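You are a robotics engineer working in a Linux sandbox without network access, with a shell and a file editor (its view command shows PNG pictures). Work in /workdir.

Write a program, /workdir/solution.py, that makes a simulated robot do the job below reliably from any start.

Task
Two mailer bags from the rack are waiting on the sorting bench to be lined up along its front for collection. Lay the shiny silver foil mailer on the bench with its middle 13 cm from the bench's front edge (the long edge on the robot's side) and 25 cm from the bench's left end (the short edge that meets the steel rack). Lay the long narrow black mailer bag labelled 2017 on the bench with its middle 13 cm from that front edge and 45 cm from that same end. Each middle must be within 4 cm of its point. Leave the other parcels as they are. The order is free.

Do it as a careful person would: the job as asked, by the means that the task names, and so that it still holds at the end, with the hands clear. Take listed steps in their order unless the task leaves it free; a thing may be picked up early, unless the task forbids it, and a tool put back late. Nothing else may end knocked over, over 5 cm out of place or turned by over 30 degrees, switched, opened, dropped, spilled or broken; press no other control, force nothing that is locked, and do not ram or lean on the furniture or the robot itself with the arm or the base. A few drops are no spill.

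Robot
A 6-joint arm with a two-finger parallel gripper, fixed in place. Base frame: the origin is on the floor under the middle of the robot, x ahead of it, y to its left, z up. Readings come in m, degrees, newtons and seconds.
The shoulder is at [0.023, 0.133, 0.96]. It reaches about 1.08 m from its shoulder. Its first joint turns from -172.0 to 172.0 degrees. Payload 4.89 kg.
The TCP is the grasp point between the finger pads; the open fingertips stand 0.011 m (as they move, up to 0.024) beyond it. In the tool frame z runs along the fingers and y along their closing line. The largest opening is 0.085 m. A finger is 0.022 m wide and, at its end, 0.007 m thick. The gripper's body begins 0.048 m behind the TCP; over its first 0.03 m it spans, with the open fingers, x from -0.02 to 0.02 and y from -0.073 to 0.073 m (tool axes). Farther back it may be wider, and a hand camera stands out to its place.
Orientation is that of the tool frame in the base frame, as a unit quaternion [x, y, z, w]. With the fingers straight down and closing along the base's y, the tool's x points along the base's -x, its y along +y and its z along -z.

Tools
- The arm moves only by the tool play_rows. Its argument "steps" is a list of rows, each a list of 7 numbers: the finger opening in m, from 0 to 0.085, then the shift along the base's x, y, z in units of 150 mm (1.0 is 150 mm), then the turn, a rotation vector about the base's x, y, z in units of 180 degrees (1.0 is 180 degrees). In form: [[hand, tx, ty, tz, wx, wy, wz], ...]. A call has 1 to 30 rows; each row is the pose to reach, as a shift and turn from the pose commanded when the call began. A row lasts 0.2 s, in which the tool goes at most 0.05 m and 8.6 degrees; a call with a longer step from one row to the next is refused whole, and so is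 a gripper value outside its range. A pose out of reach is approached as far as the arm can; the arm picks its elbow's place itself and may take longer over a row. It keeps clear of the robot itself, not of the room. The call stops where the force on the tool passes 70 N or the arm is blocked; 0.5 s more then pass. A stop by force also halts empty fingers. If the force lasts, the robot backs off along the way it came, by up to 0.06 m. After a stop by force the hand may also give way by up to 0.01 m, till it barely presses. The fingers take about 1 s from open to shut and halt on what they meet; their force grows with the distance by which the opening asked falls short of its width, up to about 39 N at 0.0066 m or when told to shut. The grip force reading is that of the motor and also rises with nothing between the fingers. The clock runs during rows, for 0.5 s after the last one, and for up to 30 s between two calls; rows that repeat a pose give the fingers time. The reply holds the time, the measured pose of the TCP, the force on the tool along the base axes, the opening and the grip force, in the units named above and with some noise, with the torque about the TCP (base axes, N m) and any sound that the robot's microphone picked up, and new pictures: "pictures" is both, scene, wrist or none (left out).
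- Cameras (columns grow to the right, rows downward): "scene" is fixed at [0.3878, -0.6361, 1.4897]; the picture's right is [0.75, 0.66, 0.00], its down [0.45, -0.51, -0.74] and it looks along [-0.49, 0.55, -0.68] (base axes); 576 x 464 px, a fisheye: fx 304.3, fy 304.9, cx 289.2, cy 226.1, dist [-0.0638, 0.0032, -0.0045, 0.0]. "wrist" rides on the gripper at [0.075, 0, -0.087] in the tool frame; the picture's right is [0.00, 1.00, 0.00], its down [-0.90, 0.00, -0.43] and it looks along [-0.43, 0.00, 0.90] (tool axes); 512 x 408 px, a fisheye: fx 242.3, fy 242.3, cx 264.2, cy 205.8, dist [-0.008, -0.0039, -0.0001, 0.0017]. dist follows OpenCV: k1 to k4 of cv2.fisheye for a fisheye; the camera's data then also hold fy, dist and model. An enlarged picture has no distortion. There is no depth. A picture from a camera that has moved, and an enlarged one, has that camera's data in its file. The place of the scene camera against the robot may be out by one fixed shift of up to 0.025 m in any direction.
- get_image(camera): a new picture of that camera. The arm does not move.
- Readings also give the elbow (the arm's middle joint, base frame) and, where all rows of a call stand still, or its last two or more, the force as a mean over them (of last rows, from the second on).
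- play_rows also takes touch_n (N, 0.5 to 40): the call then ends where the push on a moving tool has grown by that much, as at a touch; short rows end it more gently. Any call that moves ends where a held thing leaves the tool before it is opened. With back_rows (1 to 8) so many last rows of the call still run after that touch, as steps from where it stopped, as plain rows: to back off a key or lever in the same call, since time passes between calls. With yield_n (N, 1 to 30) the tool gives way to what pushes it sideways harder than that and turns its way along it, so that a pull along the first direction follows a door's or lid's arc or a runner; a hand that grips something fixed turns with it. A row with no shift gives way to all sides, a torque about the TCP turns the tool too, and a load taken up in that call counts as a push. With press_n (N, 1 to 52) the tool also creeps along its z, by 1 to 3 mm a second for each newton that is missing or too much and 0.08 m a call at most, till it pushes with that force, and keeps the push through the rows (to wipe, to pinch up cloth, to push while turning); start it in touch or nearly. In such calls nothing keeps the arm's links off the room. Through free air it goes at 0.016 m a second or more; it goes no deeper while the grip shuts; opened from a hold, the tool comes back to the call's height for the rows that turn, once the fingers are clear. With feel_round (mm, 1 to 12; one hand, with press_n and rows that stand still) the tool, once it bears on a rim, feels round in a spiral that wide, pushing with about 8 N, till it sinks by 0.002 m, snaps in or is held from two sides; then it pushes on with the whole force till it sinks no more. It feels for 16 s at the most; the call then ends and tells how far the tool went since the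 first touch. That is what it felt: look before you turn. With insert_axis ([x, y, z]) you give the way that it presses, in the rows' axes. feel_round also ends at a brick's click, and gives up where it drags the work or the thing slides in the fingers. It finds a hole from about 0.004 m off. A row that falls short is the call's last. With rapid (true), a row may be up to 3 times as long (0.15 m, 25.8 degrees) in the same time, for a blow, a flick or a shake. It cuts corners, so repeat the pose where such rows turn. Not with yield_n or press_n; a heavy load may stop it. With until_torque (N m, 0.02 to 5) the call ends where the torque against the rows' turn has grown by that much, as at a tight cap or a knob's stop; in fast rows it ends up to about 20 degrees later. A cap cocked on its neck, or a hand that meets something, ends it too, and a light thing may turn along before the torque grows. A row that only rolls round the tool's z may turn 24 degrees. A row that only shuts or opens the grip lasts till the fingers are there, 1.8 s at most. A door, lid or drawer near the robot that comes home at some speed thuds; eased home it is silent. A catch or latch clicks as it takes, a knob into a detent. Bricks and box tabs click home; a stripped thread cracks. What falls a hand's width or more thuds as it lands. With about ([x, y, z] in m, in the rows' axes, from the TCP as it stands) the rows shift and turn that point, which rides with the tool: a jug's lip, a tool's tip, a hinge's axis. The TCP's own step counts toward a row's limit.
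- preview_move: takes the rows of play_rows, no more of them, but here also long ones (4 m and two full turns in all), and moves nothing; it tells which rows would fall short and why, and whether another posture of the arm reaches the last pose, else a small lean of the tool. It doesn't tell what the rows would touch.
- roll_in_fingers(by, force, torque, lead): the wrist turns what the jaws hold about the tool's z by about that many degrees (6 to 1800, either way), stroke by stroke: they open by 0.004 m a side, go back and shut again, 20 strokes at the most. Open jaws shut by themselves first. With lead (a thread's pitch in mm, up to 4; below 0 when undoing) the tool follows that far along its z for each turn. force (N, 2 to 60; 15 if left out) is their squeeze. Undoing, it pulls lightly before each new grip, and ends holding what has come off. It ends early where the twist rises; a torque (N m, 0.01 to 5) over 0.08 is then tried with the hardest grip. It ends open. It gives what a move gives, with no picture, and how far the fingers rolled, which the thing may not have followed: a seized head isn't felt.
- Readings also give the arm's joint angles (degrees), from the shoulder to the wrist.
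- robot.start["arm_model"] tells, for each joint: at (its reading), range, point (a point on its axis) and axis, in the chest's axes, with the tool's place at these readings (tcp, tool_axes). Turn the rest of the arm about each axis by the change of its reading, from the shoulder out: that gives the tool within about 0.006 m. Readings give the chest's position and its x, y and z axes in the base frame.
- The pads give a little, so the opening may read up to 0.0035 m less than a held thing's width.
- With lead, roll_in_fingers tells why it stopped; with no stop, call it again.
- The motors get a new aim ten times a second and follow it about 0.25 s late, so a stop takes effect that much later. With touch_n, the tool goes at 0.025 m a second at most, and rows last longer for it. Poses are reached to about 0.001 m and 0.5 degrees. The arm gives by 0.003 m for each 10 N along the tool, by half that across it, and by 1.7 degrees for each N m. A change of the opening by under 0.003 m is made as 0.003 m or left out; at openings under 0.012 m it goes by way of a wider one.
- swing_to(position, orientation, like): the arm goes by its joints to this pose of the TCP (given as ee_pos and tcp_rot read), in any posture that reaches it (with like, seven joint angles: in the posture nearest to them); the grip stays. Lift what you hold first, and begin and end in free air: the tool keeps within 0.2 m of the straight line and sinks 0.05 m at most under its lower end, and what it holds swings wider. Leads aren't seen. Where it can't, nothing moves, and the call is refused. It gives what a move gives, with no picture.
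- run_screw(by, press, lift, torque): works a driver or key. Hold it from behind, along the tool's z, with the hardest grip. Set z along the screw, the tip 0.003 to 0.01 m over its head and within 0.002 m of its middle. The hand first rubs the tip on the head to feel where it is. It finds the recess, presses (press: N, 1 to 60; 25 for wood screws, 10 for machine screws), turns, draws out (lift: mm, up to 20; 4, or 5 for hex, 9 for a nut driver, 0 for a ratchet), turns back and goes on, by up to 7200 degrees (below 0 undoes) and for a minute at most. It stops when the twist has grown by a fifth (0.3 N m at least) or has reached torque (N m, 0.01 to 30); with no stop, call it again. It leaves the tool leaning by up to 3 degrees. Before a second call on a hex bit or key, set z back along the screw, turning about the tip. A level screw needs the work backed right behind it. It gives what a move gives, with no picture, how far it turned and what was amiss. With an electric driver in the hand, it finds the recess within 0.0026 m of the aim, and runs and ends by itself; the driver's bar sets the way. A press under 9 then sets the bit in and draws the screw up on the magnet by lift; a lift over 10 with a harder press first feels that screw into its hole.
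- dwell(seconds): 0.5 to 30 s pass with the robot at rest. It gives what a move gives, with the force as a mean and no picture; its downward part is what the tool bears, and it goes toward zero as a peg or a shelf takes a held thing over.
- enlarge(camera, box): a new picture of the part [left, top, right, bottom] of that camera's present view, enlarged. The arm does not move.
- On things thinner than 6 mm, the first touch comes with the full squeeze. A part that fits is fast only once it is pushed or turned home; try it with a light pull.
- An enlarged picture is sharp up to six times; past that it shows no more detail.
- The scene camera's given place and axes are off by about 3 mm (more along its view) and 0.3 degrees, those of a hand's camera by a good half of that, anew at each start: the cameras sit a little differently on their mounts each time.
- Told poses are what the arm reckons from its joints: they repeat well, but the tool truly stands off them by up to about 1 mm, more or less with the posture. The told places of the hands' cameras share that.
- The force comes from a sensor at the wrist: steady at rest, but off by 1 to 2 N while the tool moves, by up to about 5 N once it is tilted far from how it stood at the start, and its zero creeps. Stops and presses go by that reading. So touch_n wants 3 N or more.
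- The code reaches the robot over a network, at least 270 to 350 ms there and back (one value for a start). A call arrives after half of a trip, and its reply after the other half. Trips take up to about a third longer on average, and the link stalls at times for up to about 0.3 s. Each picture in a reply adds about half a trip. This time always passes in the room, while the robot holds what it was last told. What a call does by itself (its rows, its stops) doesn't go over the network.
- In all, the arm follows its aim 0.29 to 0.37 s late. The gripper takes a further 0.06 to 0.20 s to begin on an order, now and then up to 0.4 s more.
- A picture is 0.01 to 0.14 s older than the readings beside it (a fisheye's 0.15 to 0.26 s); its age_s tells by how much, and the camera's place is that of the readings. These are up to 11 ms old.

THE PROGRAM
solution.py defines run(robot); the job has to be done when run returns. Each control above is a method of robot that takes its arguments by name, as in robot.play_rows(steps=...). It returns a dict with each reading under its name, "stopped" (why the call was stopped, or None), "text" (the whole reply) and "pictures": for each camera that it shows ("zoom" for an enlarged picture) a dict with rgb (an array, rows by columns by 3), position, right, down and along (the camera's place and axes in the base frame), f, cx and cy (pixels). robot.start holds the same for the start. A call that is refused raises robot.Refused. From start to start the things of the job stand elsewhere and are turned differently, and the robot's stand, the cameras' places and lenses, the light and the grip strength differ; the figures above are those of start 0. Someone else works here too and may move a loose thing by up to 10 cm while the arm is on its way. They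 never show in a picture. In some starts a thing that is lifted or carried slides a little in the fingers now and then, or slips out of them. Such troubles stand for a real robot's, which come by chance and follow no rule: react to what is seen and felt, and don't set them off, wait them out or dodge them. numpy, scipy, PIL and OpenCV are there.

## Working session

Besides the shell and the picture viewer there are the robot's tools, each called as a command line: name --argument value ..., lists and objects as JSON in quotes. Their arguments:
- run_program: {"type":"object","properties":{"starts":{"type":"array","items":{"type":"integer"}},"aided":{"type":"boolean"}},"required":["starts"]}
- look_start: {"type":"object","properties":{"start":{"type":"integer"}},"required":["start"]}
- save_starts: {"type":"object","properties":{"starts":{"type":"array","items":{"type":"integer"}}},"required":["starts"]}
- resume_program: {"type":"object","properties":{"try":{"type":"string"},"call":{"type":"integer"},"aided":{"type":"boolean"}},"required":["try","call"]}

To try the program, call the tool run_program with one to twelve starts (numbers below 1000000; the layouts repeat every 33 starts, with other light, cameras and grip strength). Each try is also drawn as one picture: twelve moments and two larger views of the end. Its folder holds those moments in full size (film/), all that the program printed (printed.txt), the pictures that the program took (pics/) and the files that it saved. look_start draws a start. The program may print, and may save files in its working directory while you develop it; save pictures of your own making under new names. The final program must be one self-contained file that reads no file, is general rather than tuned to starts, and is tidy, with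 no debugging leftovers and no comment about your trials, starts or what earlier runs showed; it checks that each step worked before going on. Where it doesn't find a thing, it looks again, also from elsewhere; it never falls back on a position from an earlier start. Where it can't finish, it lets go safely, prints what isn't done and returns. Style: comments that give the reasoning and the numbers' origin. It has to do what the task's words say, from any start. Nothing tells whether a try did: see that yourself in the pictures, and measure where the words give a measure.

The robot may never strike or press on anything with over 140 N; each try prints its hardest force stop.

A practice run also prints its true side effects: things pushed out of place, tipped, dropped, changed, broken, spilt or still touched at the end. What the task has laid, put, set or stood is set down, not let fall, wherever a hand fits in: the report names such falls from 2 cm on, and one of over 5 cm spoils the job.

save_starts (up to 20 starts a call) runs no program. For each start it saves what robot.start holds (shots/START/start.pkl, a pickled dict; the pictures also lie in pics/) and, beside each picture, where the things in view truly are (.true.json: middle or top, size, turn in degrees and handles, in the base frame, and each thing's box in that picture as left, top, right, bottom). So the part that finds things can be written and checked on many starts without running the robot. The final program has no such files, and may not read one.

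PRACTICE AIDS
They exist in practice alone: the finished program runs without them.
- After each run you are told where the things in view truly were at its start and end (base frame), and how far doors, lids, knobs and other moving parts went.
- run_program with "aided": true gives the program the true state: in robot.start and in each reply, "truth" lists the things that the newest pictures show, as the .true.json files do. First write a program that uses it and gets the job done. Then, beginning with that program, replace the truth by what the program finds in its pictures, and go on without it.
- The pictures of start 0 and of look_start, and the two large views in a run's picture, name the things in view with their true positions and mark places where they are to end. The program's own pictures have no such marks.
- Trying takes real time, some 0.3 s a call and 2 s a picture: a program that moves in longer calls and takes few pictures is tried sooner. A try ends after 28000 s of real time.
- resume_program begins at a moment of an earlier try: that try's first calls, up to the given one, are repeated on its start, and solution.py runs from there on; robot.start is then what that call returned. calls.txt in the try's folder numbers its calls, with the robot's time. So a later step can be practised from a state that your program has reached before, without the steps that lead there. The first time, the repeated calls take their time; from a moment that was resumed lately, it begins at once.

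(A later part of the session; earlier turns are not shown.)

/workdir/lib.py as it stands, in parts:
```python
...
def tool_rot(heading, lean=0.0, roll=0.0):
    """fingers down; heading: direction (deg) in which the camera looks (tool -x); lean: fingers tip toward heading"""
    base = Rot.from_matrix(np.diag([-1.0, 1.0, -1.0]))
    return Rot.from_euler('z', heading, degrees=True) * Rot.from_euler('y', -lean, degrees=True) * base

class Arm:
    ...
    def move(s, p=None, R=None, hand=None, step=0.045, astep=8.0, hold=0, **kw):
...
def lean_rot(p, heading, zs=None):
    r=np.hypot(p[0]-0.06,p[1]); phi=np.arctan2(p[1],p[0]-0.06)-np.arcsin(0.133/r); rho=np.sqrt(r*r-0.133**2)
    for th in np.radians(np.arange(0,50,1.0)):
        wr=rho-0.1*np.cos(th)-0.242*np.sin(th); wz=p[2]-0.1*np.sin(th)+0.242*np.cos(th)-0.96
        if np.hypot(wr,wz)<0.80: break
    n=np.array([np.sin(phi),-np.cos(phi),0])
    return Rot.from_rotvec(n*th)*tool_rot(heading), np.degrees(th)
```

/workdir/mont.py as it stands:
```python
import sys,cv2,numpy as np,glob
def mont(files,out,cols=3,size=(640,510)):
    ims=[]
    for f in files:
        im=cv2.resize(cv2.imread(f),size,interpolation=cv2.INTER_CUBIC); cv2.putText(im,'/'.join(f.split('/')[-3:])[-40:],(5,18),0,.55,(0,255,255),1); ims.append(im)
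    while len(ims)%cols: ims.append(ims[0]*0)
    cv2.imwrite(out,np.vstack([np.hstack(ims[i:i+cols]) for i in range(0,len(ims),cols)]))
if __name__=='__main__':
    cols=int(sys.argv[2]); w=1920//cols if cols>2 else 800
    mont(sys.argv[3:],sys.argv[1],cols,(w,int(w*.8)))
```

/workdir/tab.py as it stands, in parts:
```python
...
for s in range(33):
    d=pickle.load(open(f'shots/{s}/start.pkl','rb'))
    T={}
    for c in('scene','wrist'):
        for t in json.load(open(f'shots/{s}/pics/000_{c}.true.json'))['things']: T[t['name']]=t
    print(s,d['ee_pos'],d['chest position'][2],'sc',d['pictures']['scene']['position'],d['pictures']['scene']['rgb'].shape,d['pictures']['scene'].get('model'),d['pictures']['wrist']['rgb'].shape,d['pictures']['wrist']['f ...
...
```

```bash
cd /workdir; cat > exp5.py <<'E'
def run(robot):
    a = Arm(robot); rec=[]
    def snap(tag,p,R):
        o=a.move(p,R,hold=2,pictures='wrist'); rec.append((tag,o['pictures']['wrist'],o['ee_pos'],o['tcp_rot'],o['opening'],o['truth'])); 
        for t in o['truth']:
            if t['name']=='mailer bag' and t.get('size')!=[0.235,0.117,0.05]: continue
            T[t['name']]=t
    T={}
    snap('first',[0.4,0.4,1.1],tool_rot(45))
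    b=np.array(T['sorting bench front']['top']); corner=b-0.85*U-0.13*V
    for tag,u,v,h in [('A',0.3,0.12,0.30),('B',0.7,0.1,0.30)]:
        p=corner+u*U+v*V+h*Z
        snap(tag,p,lean_rot(p,45)[0])
    for name in ('foil mailer','mailer bag'):
        for h in (0.17,0.072):
            m = np.array(T[name]['centre']); yaw=(T[name]['yaw']-45+90)%180-90+45
            snap(name[:4]+str(h),[m[0],m[1],0.78+h],lean_rot([m[0],m[1],0.9],yaw)[0])
        a.move(a.p+0.08*Z)
    pickle.dump((corner,rec),open('rec.pkl','wb'))
E
cat lib.py exp5.py > solution.py
```

```text
(no output)
```

run_program --starts '[0,1,3,5,6,7,11,13,15,21,25,27]' --aided true

```text
start 0: the program ran to its end; ended at 24 s after 9 calls; force stops 0; side effects: none; picture: runs/009_start0/film.png
truly, at the start (base frame, m): foil mailer middle [0.915, 0.354, 0.799], turned 133.0 degrees; sorting bench front top [0.894, 0.329, 0.78], turned -45.0 degrees; mailer bag middle [0.756, 0.469, 0.805], turned 45.0 degrees
truly, at the end (base frame, m): foil mailer middle [0.915, 0.354, 0.799], turned 133.0 degrees; sorting bench front top [0.894, 0.329, 0.78], turned -45.0 degrees; mailer bag middle [0.756, 0.469, 0.805], turned 45.0 degrees; mailer bag middle [0.863, 0.737, 0.807], turned -45.0 degrees; parcel box middle [1.078, 0.477, 0.815], turned -39.0 degrees; mailer bag middle [0.704, 0.868, 0.809], turned -45.0 degrees
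truly, parts that move: flat kitchen scale tare button slides from 0 (shut) to 2 (open) mm: -0 at the start, -0 to -0 on the way, -0 at the end

start 1: the program ran to its end; ended at 23 s after 9 calls; force stops 0; side effects: none; picture: runs/009_start1/film.png
truly, at the start (base frame, m): foil mailer middle [0.908, 0.358, 0.799], turned 147.0 degrees; sorting bench front top [0.894, 0.329, 0.78], turned -45.0 degrees; mailer bag middle [0.756, 0.469, 0.805], turned 45.0 degrees
truly, at the end (base frame, m): foil mailer middle [0.908, 0.358, 0.799], turned 147.0 degrees; sorting bench front top [0.894, 0.329, 0.78], turned -45.0 degrees; mailer bag middle [0.756, 0.469, 0.805], turned 45.0 degrees; mailer bag middle [0.863, 0.737, 0.807], turned -45.0 degrees; parcel box middle [1.078, 0.477, 0.815], turned -39.0 degrees; mailer bag middle [0.704, 0.868, 0.809], turned -45.0 degrees
truly, parts that move: flat kitchen scale tare button slides from 0 (shut) to 2 (open) mm: -0 at the start, -0 to -0 on the way, -0 at the end

start 3: the program ran to its end; ended at 22 s after 9 calls; force stops 0; side effects: none; picture: runs/009_start3/film.png
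truly, at the start (base frame, m): foil mailer middle [0.914, 0.326, 0.799], turned 180.0 degrees; sorting bench front top [0.894, 0.329, 0.78], turned -45.0 degrees; mailer bag middle [0.756, 0.469, 0.805], turned 45.0 degrees
truly, at the end (base frame, m): foil mailer middle [0.914, 0.326, 0.799], turned 180.0 degrees; sorting bench front top [0.894, 0.329, 0.78], turned -45.0 degrees; mailer bag middle [0.756, 0.469, 0.805], turned 45.0 degrees; mailer bag middle [0.863, 0.737, 0.807], turned -45.0 degrees; parcel box middle [1.078, 0.477, 0.815], turned -39.0 degrees; mailer bag middle [0.704, 0.868, 0.809], turned -45.0 degrees
truly, parts that move: flat kitchen scale tare button slides from 0 (shut) to 2 (open) mm: -0 at the start, -0 to -0 on the way, -0 at the end

start 5: the program ran to its end; ended at 24 s after 9 calls; force stops 0; side effects: none; picture: runs/009_start5/film.png
truly, at the start (base frame, m): foil mailer middle [0.877, 0.297, 0.799], turned -35.0 degrees; sorting bench front top [0.859, 0.293, 0.78], turned -45.0 degrees; mailer bag middle [0.721, 0.433, 0.805], turned 45.0 degrees
truly, at the end (base frame, m): foil mailer middle [0.877, 0.297, 0.799], turned -35.0 degrees; sorting bench front top [0.859, 0.293, 0.78], turned -45.0 degrees; mailer bag middle [0.721, 0.433, 0.805], turned 45.0 degrees; mailer bag middle [0.828, 0.702, 0.807], turned -45.0 degrees; parcel box middle [1.043, 0.442, 0.815], turned -39.0 degrees; mailer bag middle [0.668, 0.833, 0.809], turned -45.0 degrees
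truly, parts that move: flat kitchen scale tare button slides from 0 (shut) to 2 (open) mm: -0 at the start, -0 to -0 on the way, -0 at the end

start 6: the program ran to its end; ended at 23 s after 9 calls; force stops 0; side effects: none; picture: runs/009_start6/film.png
truly, at the start (base frame, m): foil mailer middle [0.844, 0.286, 0.799], turned 142.0 degrees; sorting bench front top [0.859, 0.294, 0.78], turned -45.0 degrees; mailer bag middle [0.721, 0.434, 0.805], turned 45.0 degrees
truly, at the end (base frame, m): foil mailer middle [0.844, 0.286, 0.799], turned 142.0 degrees; sorting bench front top [0.859, 0.294, 0.78], turned -45.0 degrees; mailer bag middle [0.721, 0.434, 0.805], turned 45.0 degrees; mailer bag middle [0.828, 0.702, 0.807], turned -45.0 degrees; parcel box middle [1.043, 0.442, 0.815], turned -39.0 degrees; mailer bag middle [0.668, 0.833, 0.809], turned -45.0 degrees

start 7: the program ran to its end; ended at 22 s after 9 calls; force stops 0; side effects: none; picture: runs/009_start7/film.png
truly, at the start (base frame, m): foil mailer middle [0.899, 0.333, 0.799], turned 45.0 degrees; sorting bench front top [0.894, 0.329, 0.78], turned -45.0 degrees; mailer bag middle [0.751, 0.499, 0.805], turned 140.0 degrees
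truly, at the end (base frame, m): foil mailer middle [0.899, 0.333, 0.799], turned 45.0 degrees; sorting bench front top [0.894, 0.329, 0.78], turned -45.0 degrees; mailer bag middle [0.751, 0.499, 0.805], turned 140.0 degrees; mailer bag middle [0.863, 0.737, 0.807], turned -45.0 degrees; parcel box middle [1.078, 0.477, 0.815], turned -39.0 degrees; mailer bag middle [0.704, 0.868, 0.809], turned -45.0 degrees

start 11: the program ran to its end; ended at 22 s after 9 calls; force stops 0; side effects: none; picture: runs/009_start11/film.png
truly, at the start (base frame, m): foil mailer middle [0.864, 0.298, 0.799], turned 45.0 degrees; sorting bench front top [0.859, 0.293, 0.78], turned -45.0 degrees; mailer bag middle [0.684, 0.437, 0.805], turned 138.0 degrees
truly, at the end (base frame, m): foil mailer middle [0.864, 0.298, 0.799], turned 45.0 degrees; sorting bench front top [0.859, 0.293, 0.78], turned -45.0 degrees; mailer bag middle [0.684, 0.437, 0.805], turned 138.0 degrees; mailer bag middle [0.828, 0.702, 0.807], turned -45.0 degrees; parcel box middle [1.043, 0.442, 0.815], turned -39.0 degrees; mailer bag middle [0.668, 0.833, 0.809], turned -45.0 degrees

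start 13: the program ran to its end; ended at 24 s after 9 calls; force stops 0; side effects: none; picture: runs/009_start13/film.png
truly, at the start (base frame, m): foil mailer middle [0.94, 0.326, 0.799], turned 130.0 degrees; sorting bench front top [0.93, 0.293, 0.78], turned -45.0 degrees; mailer bag middle [0.792, 0.433, 0.805], turned 45.0 degrees
truly, at the end (base frame, m): foil mailer middle [0.94, 0.326, 0.799], turned 130.0 degrees; sorting bench front top [0.93, 0.293, 0.78], turned -45.0 degrees; mailer bag middle [0.792, 0.433, 0.805], turned 45.0 degrees; mailer bag middle [0.899, 0.702, 0.807], turned -45.0 degrees; parcel box middle [1.114, 0.442, 0.815], turned -39.0 degrees; mailer bag middle [0.739, 0.833, 0.809], turned -45.0 degrees
truly, parts that move: flat kitchen scale tare button slides from 0 (shut) to 2 (open) mm: -0 at the start, -0 to -0 on the way, -0 at the end

start 15: the program ran to its end; ended at 22 s after 9 calls; force stops 0; side effects: none; picture: runs/009_start15/film.png
truly, at the start (base frame, m): foil mailer middle [0.867, 0.38, 0.799], turned 31.0 degrees; mailer bag middle [0.721, 0.504, 0.805], turned 45.0 degrees
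truly, at the end (base frame, m): foil mailer middle [0.897, 0.304, 0.799], turned 32.0 degrees; sorting bench front top [0.859, 0.364, 0.78], turned -45.0 degrees; mailer bag middle [0.721, 0.504, 0.805], turned 45.0 degrees; mailer bag middle [0.828, 0.773, 0.807], turned -45.0 degrees; parcel box middle [1.043, 0.513, 0.815], turned -39.0 degrees; mailer bag middle [0.668, 0.903, 0.809], turned -45.0 degrees

start 21: the program ran to its end; ended at 22 s after 9 calls; force stops 0; side effects: none; picture: runs/009_start21/film.png
truly, at the start (base frame, m): foil mailer middle [0.864, 0.298, 0.799], turned 45.0 degrees; sorting bench front top [0.859, 0.293, 0.78], turned -45.0 degrees; mailer bag middle [0.709, 0.428, 0.805], turned 90.0 degrees
truly, at the end (base frame, m): foil mailer middle [0.864, 0.298, 0.799], turned 45.0 degrees; sorting bench front top [0.859, 0.293, 0.78], turned -45.0 degrees; mailer bag middle [0.709, 0.428, 0.805], turned 90.0 degrees; mailer bag middle [0.828, 0.702, 0.807], turned -45.0 degrees; parcel box middle [1.043, 0.442, 0.815], turned -39.0 degrees; mailer bag middle [0.668, 0.833, 0.809], turned -45.0 degrees

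start 25: the program ran to its end; ended at 21 s after 9 calls; force stops 0; side effects: none; picture: runs/009_start25/film.png
truly, at the start (base frame, m): foil mailer middle [0.864, 0.227, 0.799], turned 45.0 degrees; sorting bench front top [0.859, 0.223, 0.78], turned -45.0 degrees; mailer bag middle [0.725, 0.343, 0.805], turned 41.0 degrees
truly, at the end (base frame, m): foil mailer middle [0.864, 0.227, 0.799], turned 45.0 degrees; sorting bench front top [0.859, 0.223, 0.78], turned -45.0 degrees; mailer bag middle [0.725, 0.343, 0.805], turned 41.0 degrees; mailer bag middle [0.828, 0.631, 0.807], turned -45.0 degrees; parcel box middle [1.043, 0.371, 0.815], turned -39.0 degrees; mailer bag middle [0.668, 0.762, 0.809], turned -45.0 degrees; parcel box middle [1.149, 0.279, 0.81], turned -49.0 degrees
truly, parts that move: flat kitchen scale tare button slides from 0 (shut) to 2 (open) mm: -0 at the start, -0 to -0 on the way, -0 at the end

start 27: the program ran to its end; ended at 22 s after 9 calls; force stops 0; side effects: none; picture: runs/009_start27/film.png
truly, at the start (base frame, m): foil mailer middle [0.864, 0.298, 0.799], turned 45.0 degrees; sorting bench front top [0.859, 0.293, 0.78], turned -45.0 degrees; mailer bag middle [0.706, 0.44, 0.805], turned 179.0 degrees
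truly, at the end (base frame, m): foil mailer middle [0.898, 0.209, 0.799], turned 44.0 degrees; sorting bench front top [0.859, 0.293, 0.78], turned -45.0 degrees; mailer bag middle [0.706, 0.44, 0.805], turned 179.0 degrees; mailer bag middle [0.828, 0.702, 0.807], turned -45.0 degrees; parcel box middle [1.043, 0.442, 0.815], turned -39.0 degrees; mailer bag middle [0.668, 0.833, 0.809], turned -45.0 degrees
```

```bash
cd /workdir; ls runs/009_start0; cat > vis0.py <<'E'
import numpy as np, cv2, pickle, glob
from scipy.spatial.transform import Rotation as Rot
U = np.array([1,-1,0])/2**.5; V = np.array([1,1,0])/2**.5; Z=np.array([0,0,1.])
def project(pic,P):
    d=P-pic['position']; x,y,z=d@pic['right'],d@pic['down'],d@pic['along']
    r=np.hypot(x,y)+1e-9; t=np.arctan2(r,z); k=pic['dist']
    td=t*(1+k[0]*t**2+k[1]*t**4+k[2]*t**6+k[3]*t**8)
    return pic['cx']+pic['f']*td*x/r, pic['cy']+pic['fy']*td*y/r
ims=[]
for f in sorted(glob.glob('runs/009_*/rec.pkl')):
    c,rec=pickle.load(open(f,'rb'))
    pic=[r for r in rec if r[0]=='B'][0][1]
    u,v=np.meshgrid(np.arange(0.3,1.25,0.002),np.arange(0.55,-0.05,-0.002))
    P=c+u[...,None]*U+v[...,None]*V+0.015*Z
    x,y=project(pic,P)
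    ims.append(cv2.remap(pic['rgb'],x.astype('f4'),y.astype('f4'),1)[...,::-1])
cv2.imwrite('pics/a.png',np.vstack([np.hstack(ims[i:i+4]) for i in range(0,12,4)]))
E
python3 vis0.py
```

```text
calls.txt
film
film.png
pics
printed.txt
rec.pkl
solution.py
```

View /workdir/pics/a.png

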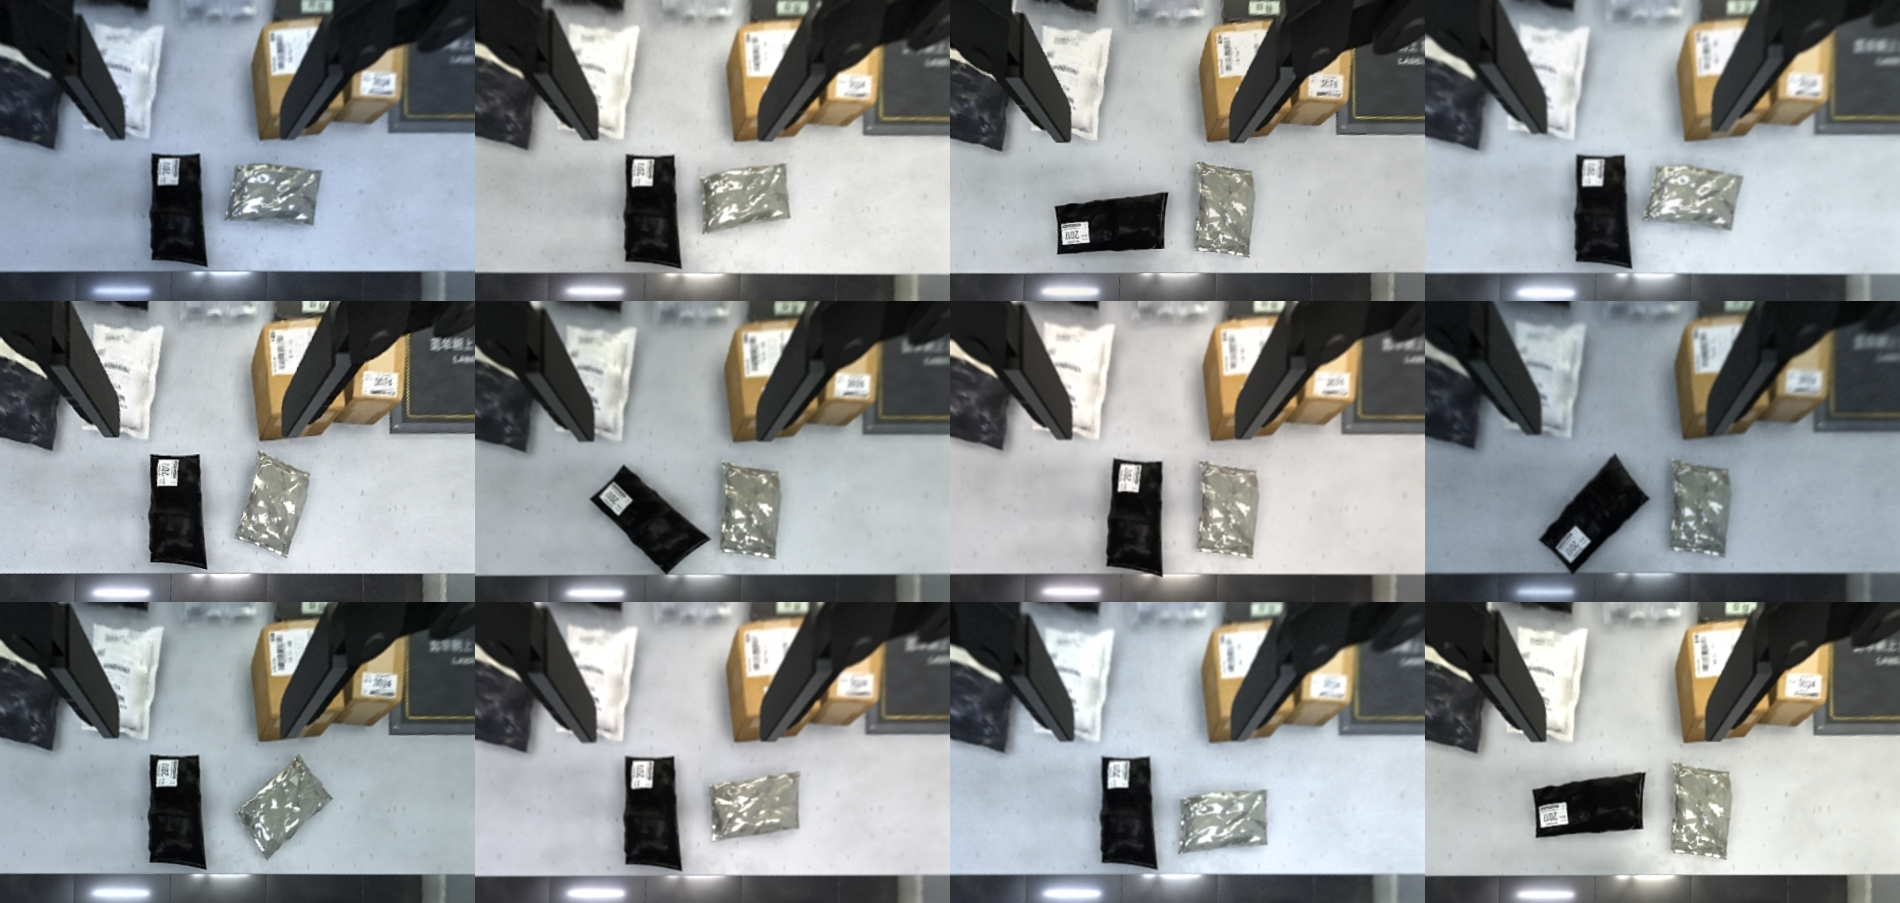

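```bash
cd /workdir; cat > p1.py <<'E'
from dataclasses import dataclass

import cv2
import numpy as np
from scipy import ndimage
from scipy.spatial.transform import Rotation

UP = np.array([0.0, 0.0, 1.0])

class View:
    """A wrist picture, and which of its pixels show the room rather than the gripper."""

    def __init__(self, reply):
        self.cam = reply["pictures"]["wrist"]
        self.eye = np.asarray(self.cam["position"], float)
        self.axes = np.array([self.cam[k] for k in ("right", "down", "along")], float)
        self.rgb = np.asarray(self.cam["rgb"], np.float32)
        self.rays, off_axis = self._rays()
        # The lens's image circle ends 63 degrees off its axis.
        self.usable = (off_axis < np.radians(61)) & ~self._gripper(reply)

    def _radius(self, angle):
        """OpenCV's fisheye model: angle off the axis -> radius in focal lengths."""
        return angle * (1 + sum(k * angle ** (2 * i + 2) for i, k in enumerate(self.cam["dist"])))

    def _rays(self):
        rows, cols = np.indices(self.rgb.shape[:2])
        x = (cols - self.cam["cx"]) / self.cam["f"]
        y = (rows - self.cam["cy"]) / self.cam["fy"]
        radius = np.hypot(x, y) + 1e-9
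        table = np.linspace(0, 1.5, 300)
        angle = np.interp(radius, self._radius(table), table)
        scale = np.sin(angle) / radius
        return np.dstack([x * scale, y * scale, np.cos(angle)]) @ self.axes, angle

    def _gripper(self, reply):
        """Pixels whose rays pass through the gripper, taken as a flat outline 24 mm thick."""
        to_tool = Rotation.from_quat(reply["tcp_rot"]).as_matrix()
        eye = (self.eye - reply["ee_pos"]) @ to_tool
        rays = self.rays @ to_tool
        inner = reply["opening"] / 2
        tip = 0.024 - 0.013 * (reply["opening"] / 0.085) ** 2
        hidden = np.zeros(rays.shape[:2], bool)
        for x in (0.012, 0.0, -0.012):
            run = (x - eye[0]) / np.minimum(rays[..., 0], -1e-6)
            y, z = np.abs(eye[1] + run * rays[..., 1]), eye[2] + run * rays[..., 2]
            back = tip - z
            finger = (back > 0) & (y > inner - 0.5 * np.maximum(back - 0.036, 0)) & (
                y < inner + np.interp(back, [0, 0.03, 0.036, 0.08], [0.008, 0.014, 0.032, 0.05]))
            hidden |= finger | (z < -0.048)
        # 6 px cover the camera's mounting error and the blur.
        return ndimage.binary_dilation(hidden, iterations=6)

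    def sample(self, points):
        """The colours at a grid of points (base frame), and which of the points are in sight."""
        x, y, z = np.moveaxis((points - self.eye) @ self.axes.T, -1, 0)
        radius = np.hypot(x, y) + 1e-9
        scale = self._radius(np.minimum(np.arctan2(radius, z), 1.5)) / radius
        cols = (self.cam["cx"] + self.cam["f"] * x * scale).astype(np.float32)
        rows = (self.cam["cy"] + self.cam["fy"] * y * scale).astype(np.float32)
        seen = cv2.remap(self.usable.astype(np.float32), cols, rows, cv2.INTER_LINEAR) > 0.99
        return cv2.remap(self.rgb, cols, rows, cv2.INTER_LINEAR), seen
E
cat > data.py <<'E'
import glob,pickle,numpy as np
def load(pat='runs/009_*/rec.pkl'):
    out=[]
    for f in sorted(glob.glob(pat)):
        c,rec=pickle.load(open(f,'rb'))
        out.append((f.split('/')[1],c,{r[0]:dict(pictures={'wrist':r[1]},ee_pos=r[2],tcp_rot=r[3],opening=r[4],truth=r[5]) for r in rec}))
    return out
E
cat > t1.py <<'E'
from p1 import *; from data import *
D=load(); ims=[]
for (n,c,r),k in zip(D,['first','A','B','foil0.17','foil0.072','mail0.072']):
    v=View(r[k]); im=(255*(v.rgb/255)**0.6).astype(np.uint8)[...,::-1].copy()
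    cs,_=cv2.findContours(v.usable.astype(np.uint8),cv2.RETR_LIST,cv2.CHAIN_APPROX_NONE); cv2.drawContours(im,cs,-1,(0,0,255),1); ims.append(im)
cv2.imwrite('pics/a.png',np.vstack([np.hstack(ims[i:i+3]) for i in range(0,6,3)]))
E
python3 t1.py
```

```text
(no output)
```

View /workdir/pics/a.png

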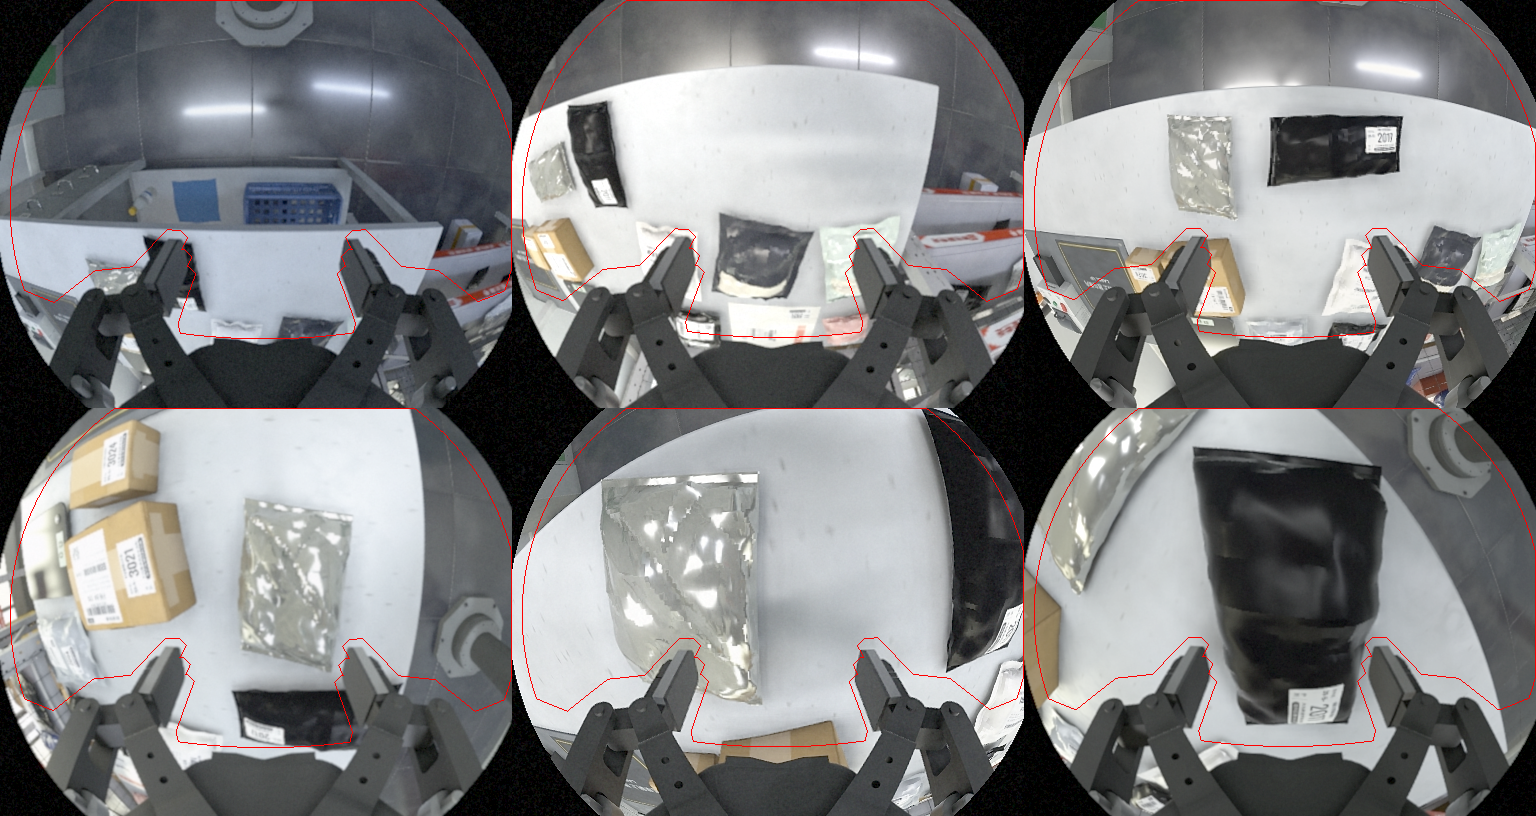

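```bash
cd /workdir; cat > p2.py <<'E'


# ---------------------------------------------------------------- the bench

@dataclass
class Bench:
    """The bench's frame: u runs right along the front edge, v away from the robot, h up."""
    origin: np.ndarray
    inward: np.ndarray

    @property
    def along(self):
        return np.cross(self.inward, UP)

    def point(self, u, v, h=0.0):
        u, v, h = (np.asarray(x, float)[..., None] for x in (u, v, h))
        return self.origin + u * self.along + v * self.inward + h * UP

    def coords(self, point):
        offset = np.asarray(point) - self.origin
        return np.array([offset @ self.along, offset @ self.inward, offset @ UP])


def straightest(points, tolerance):
    """The line through most of these 2-D points, as (a point, its direction, the inliers)."""
    pairs = np.random.default_rng(0).integers(len(points), size=(300, 2))
    best = np.zeros(len(points), bool)
    for a, b in points[pairs]:
        length = np.linalg.norm(b - a)
        if length > 0.05:
            near = np.abs((points - a) @ [a[1] - b[1], b[0] - a[0]]) < tolerance * length
            if near.sum() > best.sum():
                best = near
    if best.sum() < 10:
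        return None
    centre = points[best].mean(axis=0)
    return centre, np.linalg.svd(points[best] - centre, full_matrices=False)[2][0], points[best]


def frame_from_line(centre, direction, height):
    """The bench's frame for a front edge on this line, with u = 0 nearest to the robot."""
    inward = np.array([-direction[1], direction[0], 0.0])
    distance = centre @ inward[:2]
    return Bench(distance * inward + height * UP, np.sign(distance) * inward)


def brightness_steps(grey, seen):
    """For each row, the column (to a fraction) where dark turns to bright most sharply.

    Rows without a clear step give NaN. The top is over twice as bright as the floor and
    half as bright again as the bench's own front face, so a rise by a quarter is asked for.
    """
    slope = ndimage.gaussian_filter1d(grey, 1.5, axis=1, order=1)
    slope[~ndimage.binary_erosion(seen, np.ones((1, 13)))] = 0
    steps = np.full(len(grey), np.nan)
    for row, col in enumerate(slope.argmax(axis=1)):
        if slope[row, col] > 0 and grey[row, col + 5] > 1.25 * grey[row, col - 5]:
            weights = np.maximum(slope[row, col - 4:col + 5], 0) ** 2
            steps[row] = col + weights @ np.arange(-4, 5) / weights.sum()
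    return steps


def front_edge(view, height):
    """The front edge in one picture, supposing that the top lies at this height; or None.

    The top is the largest bright patch, and the front edge is the longest straight part of
    its outline. A wrong height shifts the line but does not turn it.
    """
    grey = cv2.GaussianBlur(view.rgb.mean(axis=2), (0, 0), 1.5)
    looks_down = view.usable & (view.rays[..., 2] < -0.35)
    bright = looks_down & (grey > 0.65 * np.percentile(grey[looks_down], 97))
    labels, count = ndimage.label(ndimage.binary_opening(bright, iterations=3))
    if count == 0:
        return None
    top = labels == 1 + np.bincount(labels.ravel())[1:].argmax()
    outline = top & ~ndimage.binary_erosion(top) & ndimage.binary_erosion(looks_down, iterations=5)
    rays = view.rays[outline]
    if len(rays) < 50:
        return None
    points = (view.eye + rays * (height - view.eye[2]) / rays[:, 2:])[:, :2]
    line = straightest(points, 0.006)
    if line is None or np.ptp(line[2] @ line[1]) < 0.3:
        return None
    rough = frame_from_line(line[0], line[1], height)

    u, v = np.meshgrid(np.arange(-0.7, 0.7, 0.005), np.arange(-0.03, 0.03, 0.001), indexing="ij")
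    u += rough.coords(view.eye)[0]
    rgb, seen = view.sample(rough.point(u, v))
    steps = brightness_steps(rgb.mean(axis=2), seen)
    found = np.isfinite(steps)
    if found.sum() < 40:
        return None
    line = straightest(rough.point(u[found, 0], v[0, 0] + 0.001 * steps[found])[:, :2], 0.002)
    if line is None or len(line[2]) < 40:
        return None
    return frame_from_line(line[0], line[1], height)


def edge_height(first, second, guess):
    """The height at which two views put the front edge on the same line; or None."""
    edges = [front_edge(view, guess) for view in (first, second)]
    if any(edge is None for edge in edges) or edges[0].inward @ edges[1].inward < 0.999:
        return None
    # Seen along the edge, each view gives a ray: v = v at the guess + slope * (z - guess).
    near = (first.eye + second.eye) / 2
    offsets = [-edge.coords(near)[1] for edge in edges]
    eyes = [edge.coords(view.eye) for edge, view in zip(edges, (first, second))]
    slopes = [eye[1] / eye[2] for eye in eyes]
    if abs(slopes[0] - slopes[1]) < 0.25:
        return None
    return guess + (offsets[1] - offsets[0]) / (slopes[0] - slopes[1])


def left_end(view, bench):
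    """u of the bench's left end, or None. Only the front 18 cm count: there the floor lies
    beyond the end, farther back the rack does."""
    eye_u = bench.coords(view.eye)[0]
    u, v = np.meshgrid(np.arange(eye_u - 0.55, eye_u + 0.1, 0.002), np.arange(0.02, 0.18, 0.004))
    rgb, seen = view.sample(bench.point(u, v))
    grey = rgb.mean(axis=2)
    if not seen.any():
        return None
    # The step must be the leftmost one: that of a dark parcel has more bench to its left.
    on_top = seen & (grey > 0.7 * np.percentile(grey[seen], 90))
    first = np.where(on_top.any(axis=1), on_top.argmax(axis=1), -100)
    seen &= np.abs(np.arange(u.shape[1]) - first[:, None]) < 20
    ends = u[0, 0] + 0.002 * brightness_steps(grey, seen)
    ends = ends[np.isfinite(ends)]
    if len(ends) == 0:
        return None
    agreed = ends[np.abs(ends - np.median(ends)) < 0.005]
    return agreed.mean() if len(agreed) > 0.6 * len(grey) else None
E
cat p1.py p2.py > per.py; cat > t2.py <<'E'
from per import *; from data import *
import json,time
V=np.array([1,1,0])/2**.5;U=np.array([1,-1,0])/2**.5
for s in range(33):
    d=pickle.load(open(f'shots/{s}/start.pkl','rb'))
    T={}
    for c in('scene','wrist'):
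        for t in json.load(open(f'shots/{s}/pics/000_{c}.true.json'))['things']: T[t['name']]=t
    vt=np.array(T['sorting bench front']['top'])@V-0.13 if 'sorting bench front' in T else np.nan
    t0=time.time();b=front_edge(View(d),0.78)
    print(s, None if b is None else (round(np.degrees(np.arctan2(b.inward[1],b.inward[0])),2), round(b.origin@V-vt,4)), end=' | ')
print(time.time()-t0)
for n,c,r in load():
    f,A,B=View(r['first']),View(r['A']),View(r['B'])
    h=edge_height(f,A,0.8); h2=edge_height(f,B,0.8); h3=edge_height(f,A,h)
    b=front_edge(A,h); e=left_end(A,b); e2=left_end(B,b)
    print(n,round(h,4),h2 and round(h2,4),round(h3,4),round(np.degrees(np.arctan2(b.inward[1],b.inward[0])),2),np.round([(b.point(e,0)-c)@U,(b.point(e+0.35,0)-c)@V],4),e2)
E
python3 t2.py 2>&1 | sed 's/np.float64//g'
```

```text
0 ((45.04), (0.0007)) | 1 ((44.63), (0.0015)) | 2 ((44.76), (0.0019)) | 3 ((44.78), (0.0049)) | 4 None | 5 ((45.14), (0.0003)) | 6 ((45.05), (0.0003)) | 7 ((45.11), (0.0002)) | 8 ((44.84), (0.0055)) | 9 ((44.99), (0.0027)) | 10 ((44.76), (0.0048)) | 11 ((45.06), (0.0012)) | 12 ((45.02), (0.001)) | 13 ((44.78), (0.0004)) | 14 ((44.86), (0.0025)) | 15 None | 16 ((45.16), (0.0017)) | 17 None | 18 None | 19 ((44.65), (0.0001)) | 20 ((45.05), (0.0075)) | 21 ((44.95), (0.0015)) | 22 ((44.71), (0.0042)) | 23 ((44.83), (0.0015)) | 24 ((45.05), (0.003)) | 25 ((44.86), (0.0013)) | 26 ((45.12), (0.0013)) | 27 ((44.99), (0.0061)) | 28 ((45.09), (0.002)) | 29 ((44.9), (0.0035)) | 30 None | 31 None | 32 ((44.73), (0.0029)) | 0.05195331573486328
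009_start0 0.7711 0.7727 0.771 44.96 [0.0062 0.0082] None
009_start1 0.7755 0.7744 0.7755 44.75 [0.0042 0.0045] None
009_start11 0.7741 0.7759 0.7741 45.03 [0.0032 0.0042] None
009_start13 0.7751 0.775 0.775 44.74 [0.0063 0.0039] None
009_start15 0.7766 0.7773 0.7765 44.91 [0.0057 0.0057] None
009_start21 0.776 0.7778 0.7759 45.1 [0.0015 0.0026] None
009_start25 0.7754 0.7773 0.7754 44.85 [0.0047 0.005 ] None
009_start27 0.7786 0.7801 0.7785 44.94 [0.0014 0.0064] None
Traceback (most recent call last):
  File "/workdir/t2.py", line 15, in <module>
    h=edge_height(f,A,0.8); h2=edge_height(f,B,0.8); h3=edge_height(f,A,h)
                                                        ~~~~~~~~~~~^^^^^^^
  File "/workdir/per.py", line 163, in edge_height
    edges = [front_edge(view, guess) for view in (first, second)]
             ~~~~~~~~~~^^^^^^^^^^^^^
  File "/workdir/per.py", line 142, in front_edge
    points = (view.eye + rays * (height - view.eye[2]) / rays[:, 2:])[:, :2]
                                 ~~~~~~~^~~~~~~~~~~~~
TypeError: unsupported operand type(s) for -: 'NoneType' and 'float'
```

```bash
cd /workdir; python3 mont.py pics/a.png 4 runs/009_start3/pics/001_wrist.png runs/009_start3/pics/002_wrist.png shots/{4,15,17,18,30,31}/pics/000_wrist.png; cat > t3.py <<'E'
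from per import *; from data import *
for n,c,r in load():
    if n=='009_start3':
        for k in ('first','A'):
            b=front_edge(View(r[k]),0.8); print(b)
E
python3 t3.py
```

```text
None
Bench(origin=array([0.52732421, 0.52448973, 0.8       ]), inward=array([0.70900975, 0.70519868, 0.        ]))
```

View /workdir/pics/a.png

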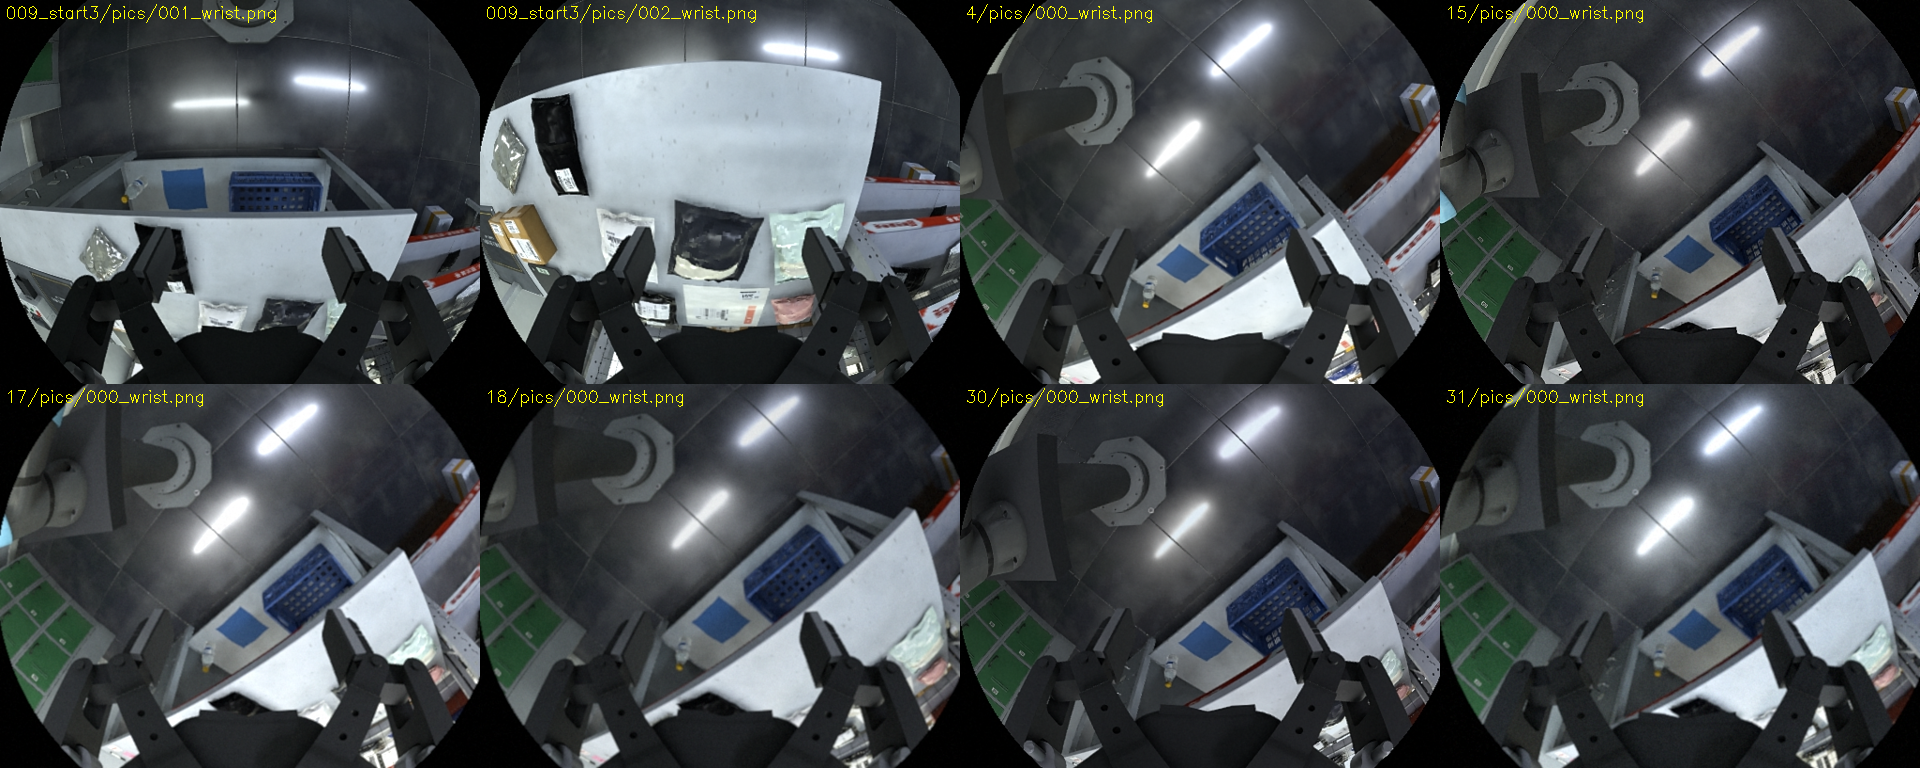

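```bash
cd /workdir; cat > t4.py <<'E'
from per import *; from data import *
V=np.array([1,1,0])/2**.5
rows=[]
D=load()
for (n,c,r),k in zip([D[i] for i in (0,1,7,4,9,11)],['B','B','B','foil0.072','foil0.17','foil0.072']):
    b=Bench(c,V); v=View(r[k])
    uu,vv=np.meshgrid(np.arange(0.3,1.15,0.002),np.arange(0.48,-0.02,-0.002))
    rgb,seen=v.sample(b.point(uu,vv,0.015)); seen&=vv>0.005
    L=np.log(cv2.GaussianBlur(rgb,(0,0),1)+5); g=L.mean(2)
    sel=seen&(vv<0.27); sel&=g>np.percentile(g[sel],50)
    L=L-np.median(L[sel],axis=0)
    g=L.mean(2); yel=(L[...,0]+L[...,1])/2-L[...,2]; red=L[...,0]-L[...,1]
    tex=np.hypot(cv2.Sobel(g,-1,1,0),cv2.Sobel(g,-1,0,1))/8
    def cm(x,lo,hi): return cv2.applyColorMap((np.clip((x-lo)/(hi-lo),0,1)*255).astype(np.uint8),cv2.COLORMAP_JET)*seen[...,None]
    rows.append(np.hstack([rgb[...,::-1].astype(np.uint8),cm(g,-1,0.3),cm(yel,-0.1,0.3),cm(red,-0.15,0.15)]))
cv2.imwrite('pics/a.png',np.vstack(rows))
E
python3 t4.py
```

```text
(no output)
```

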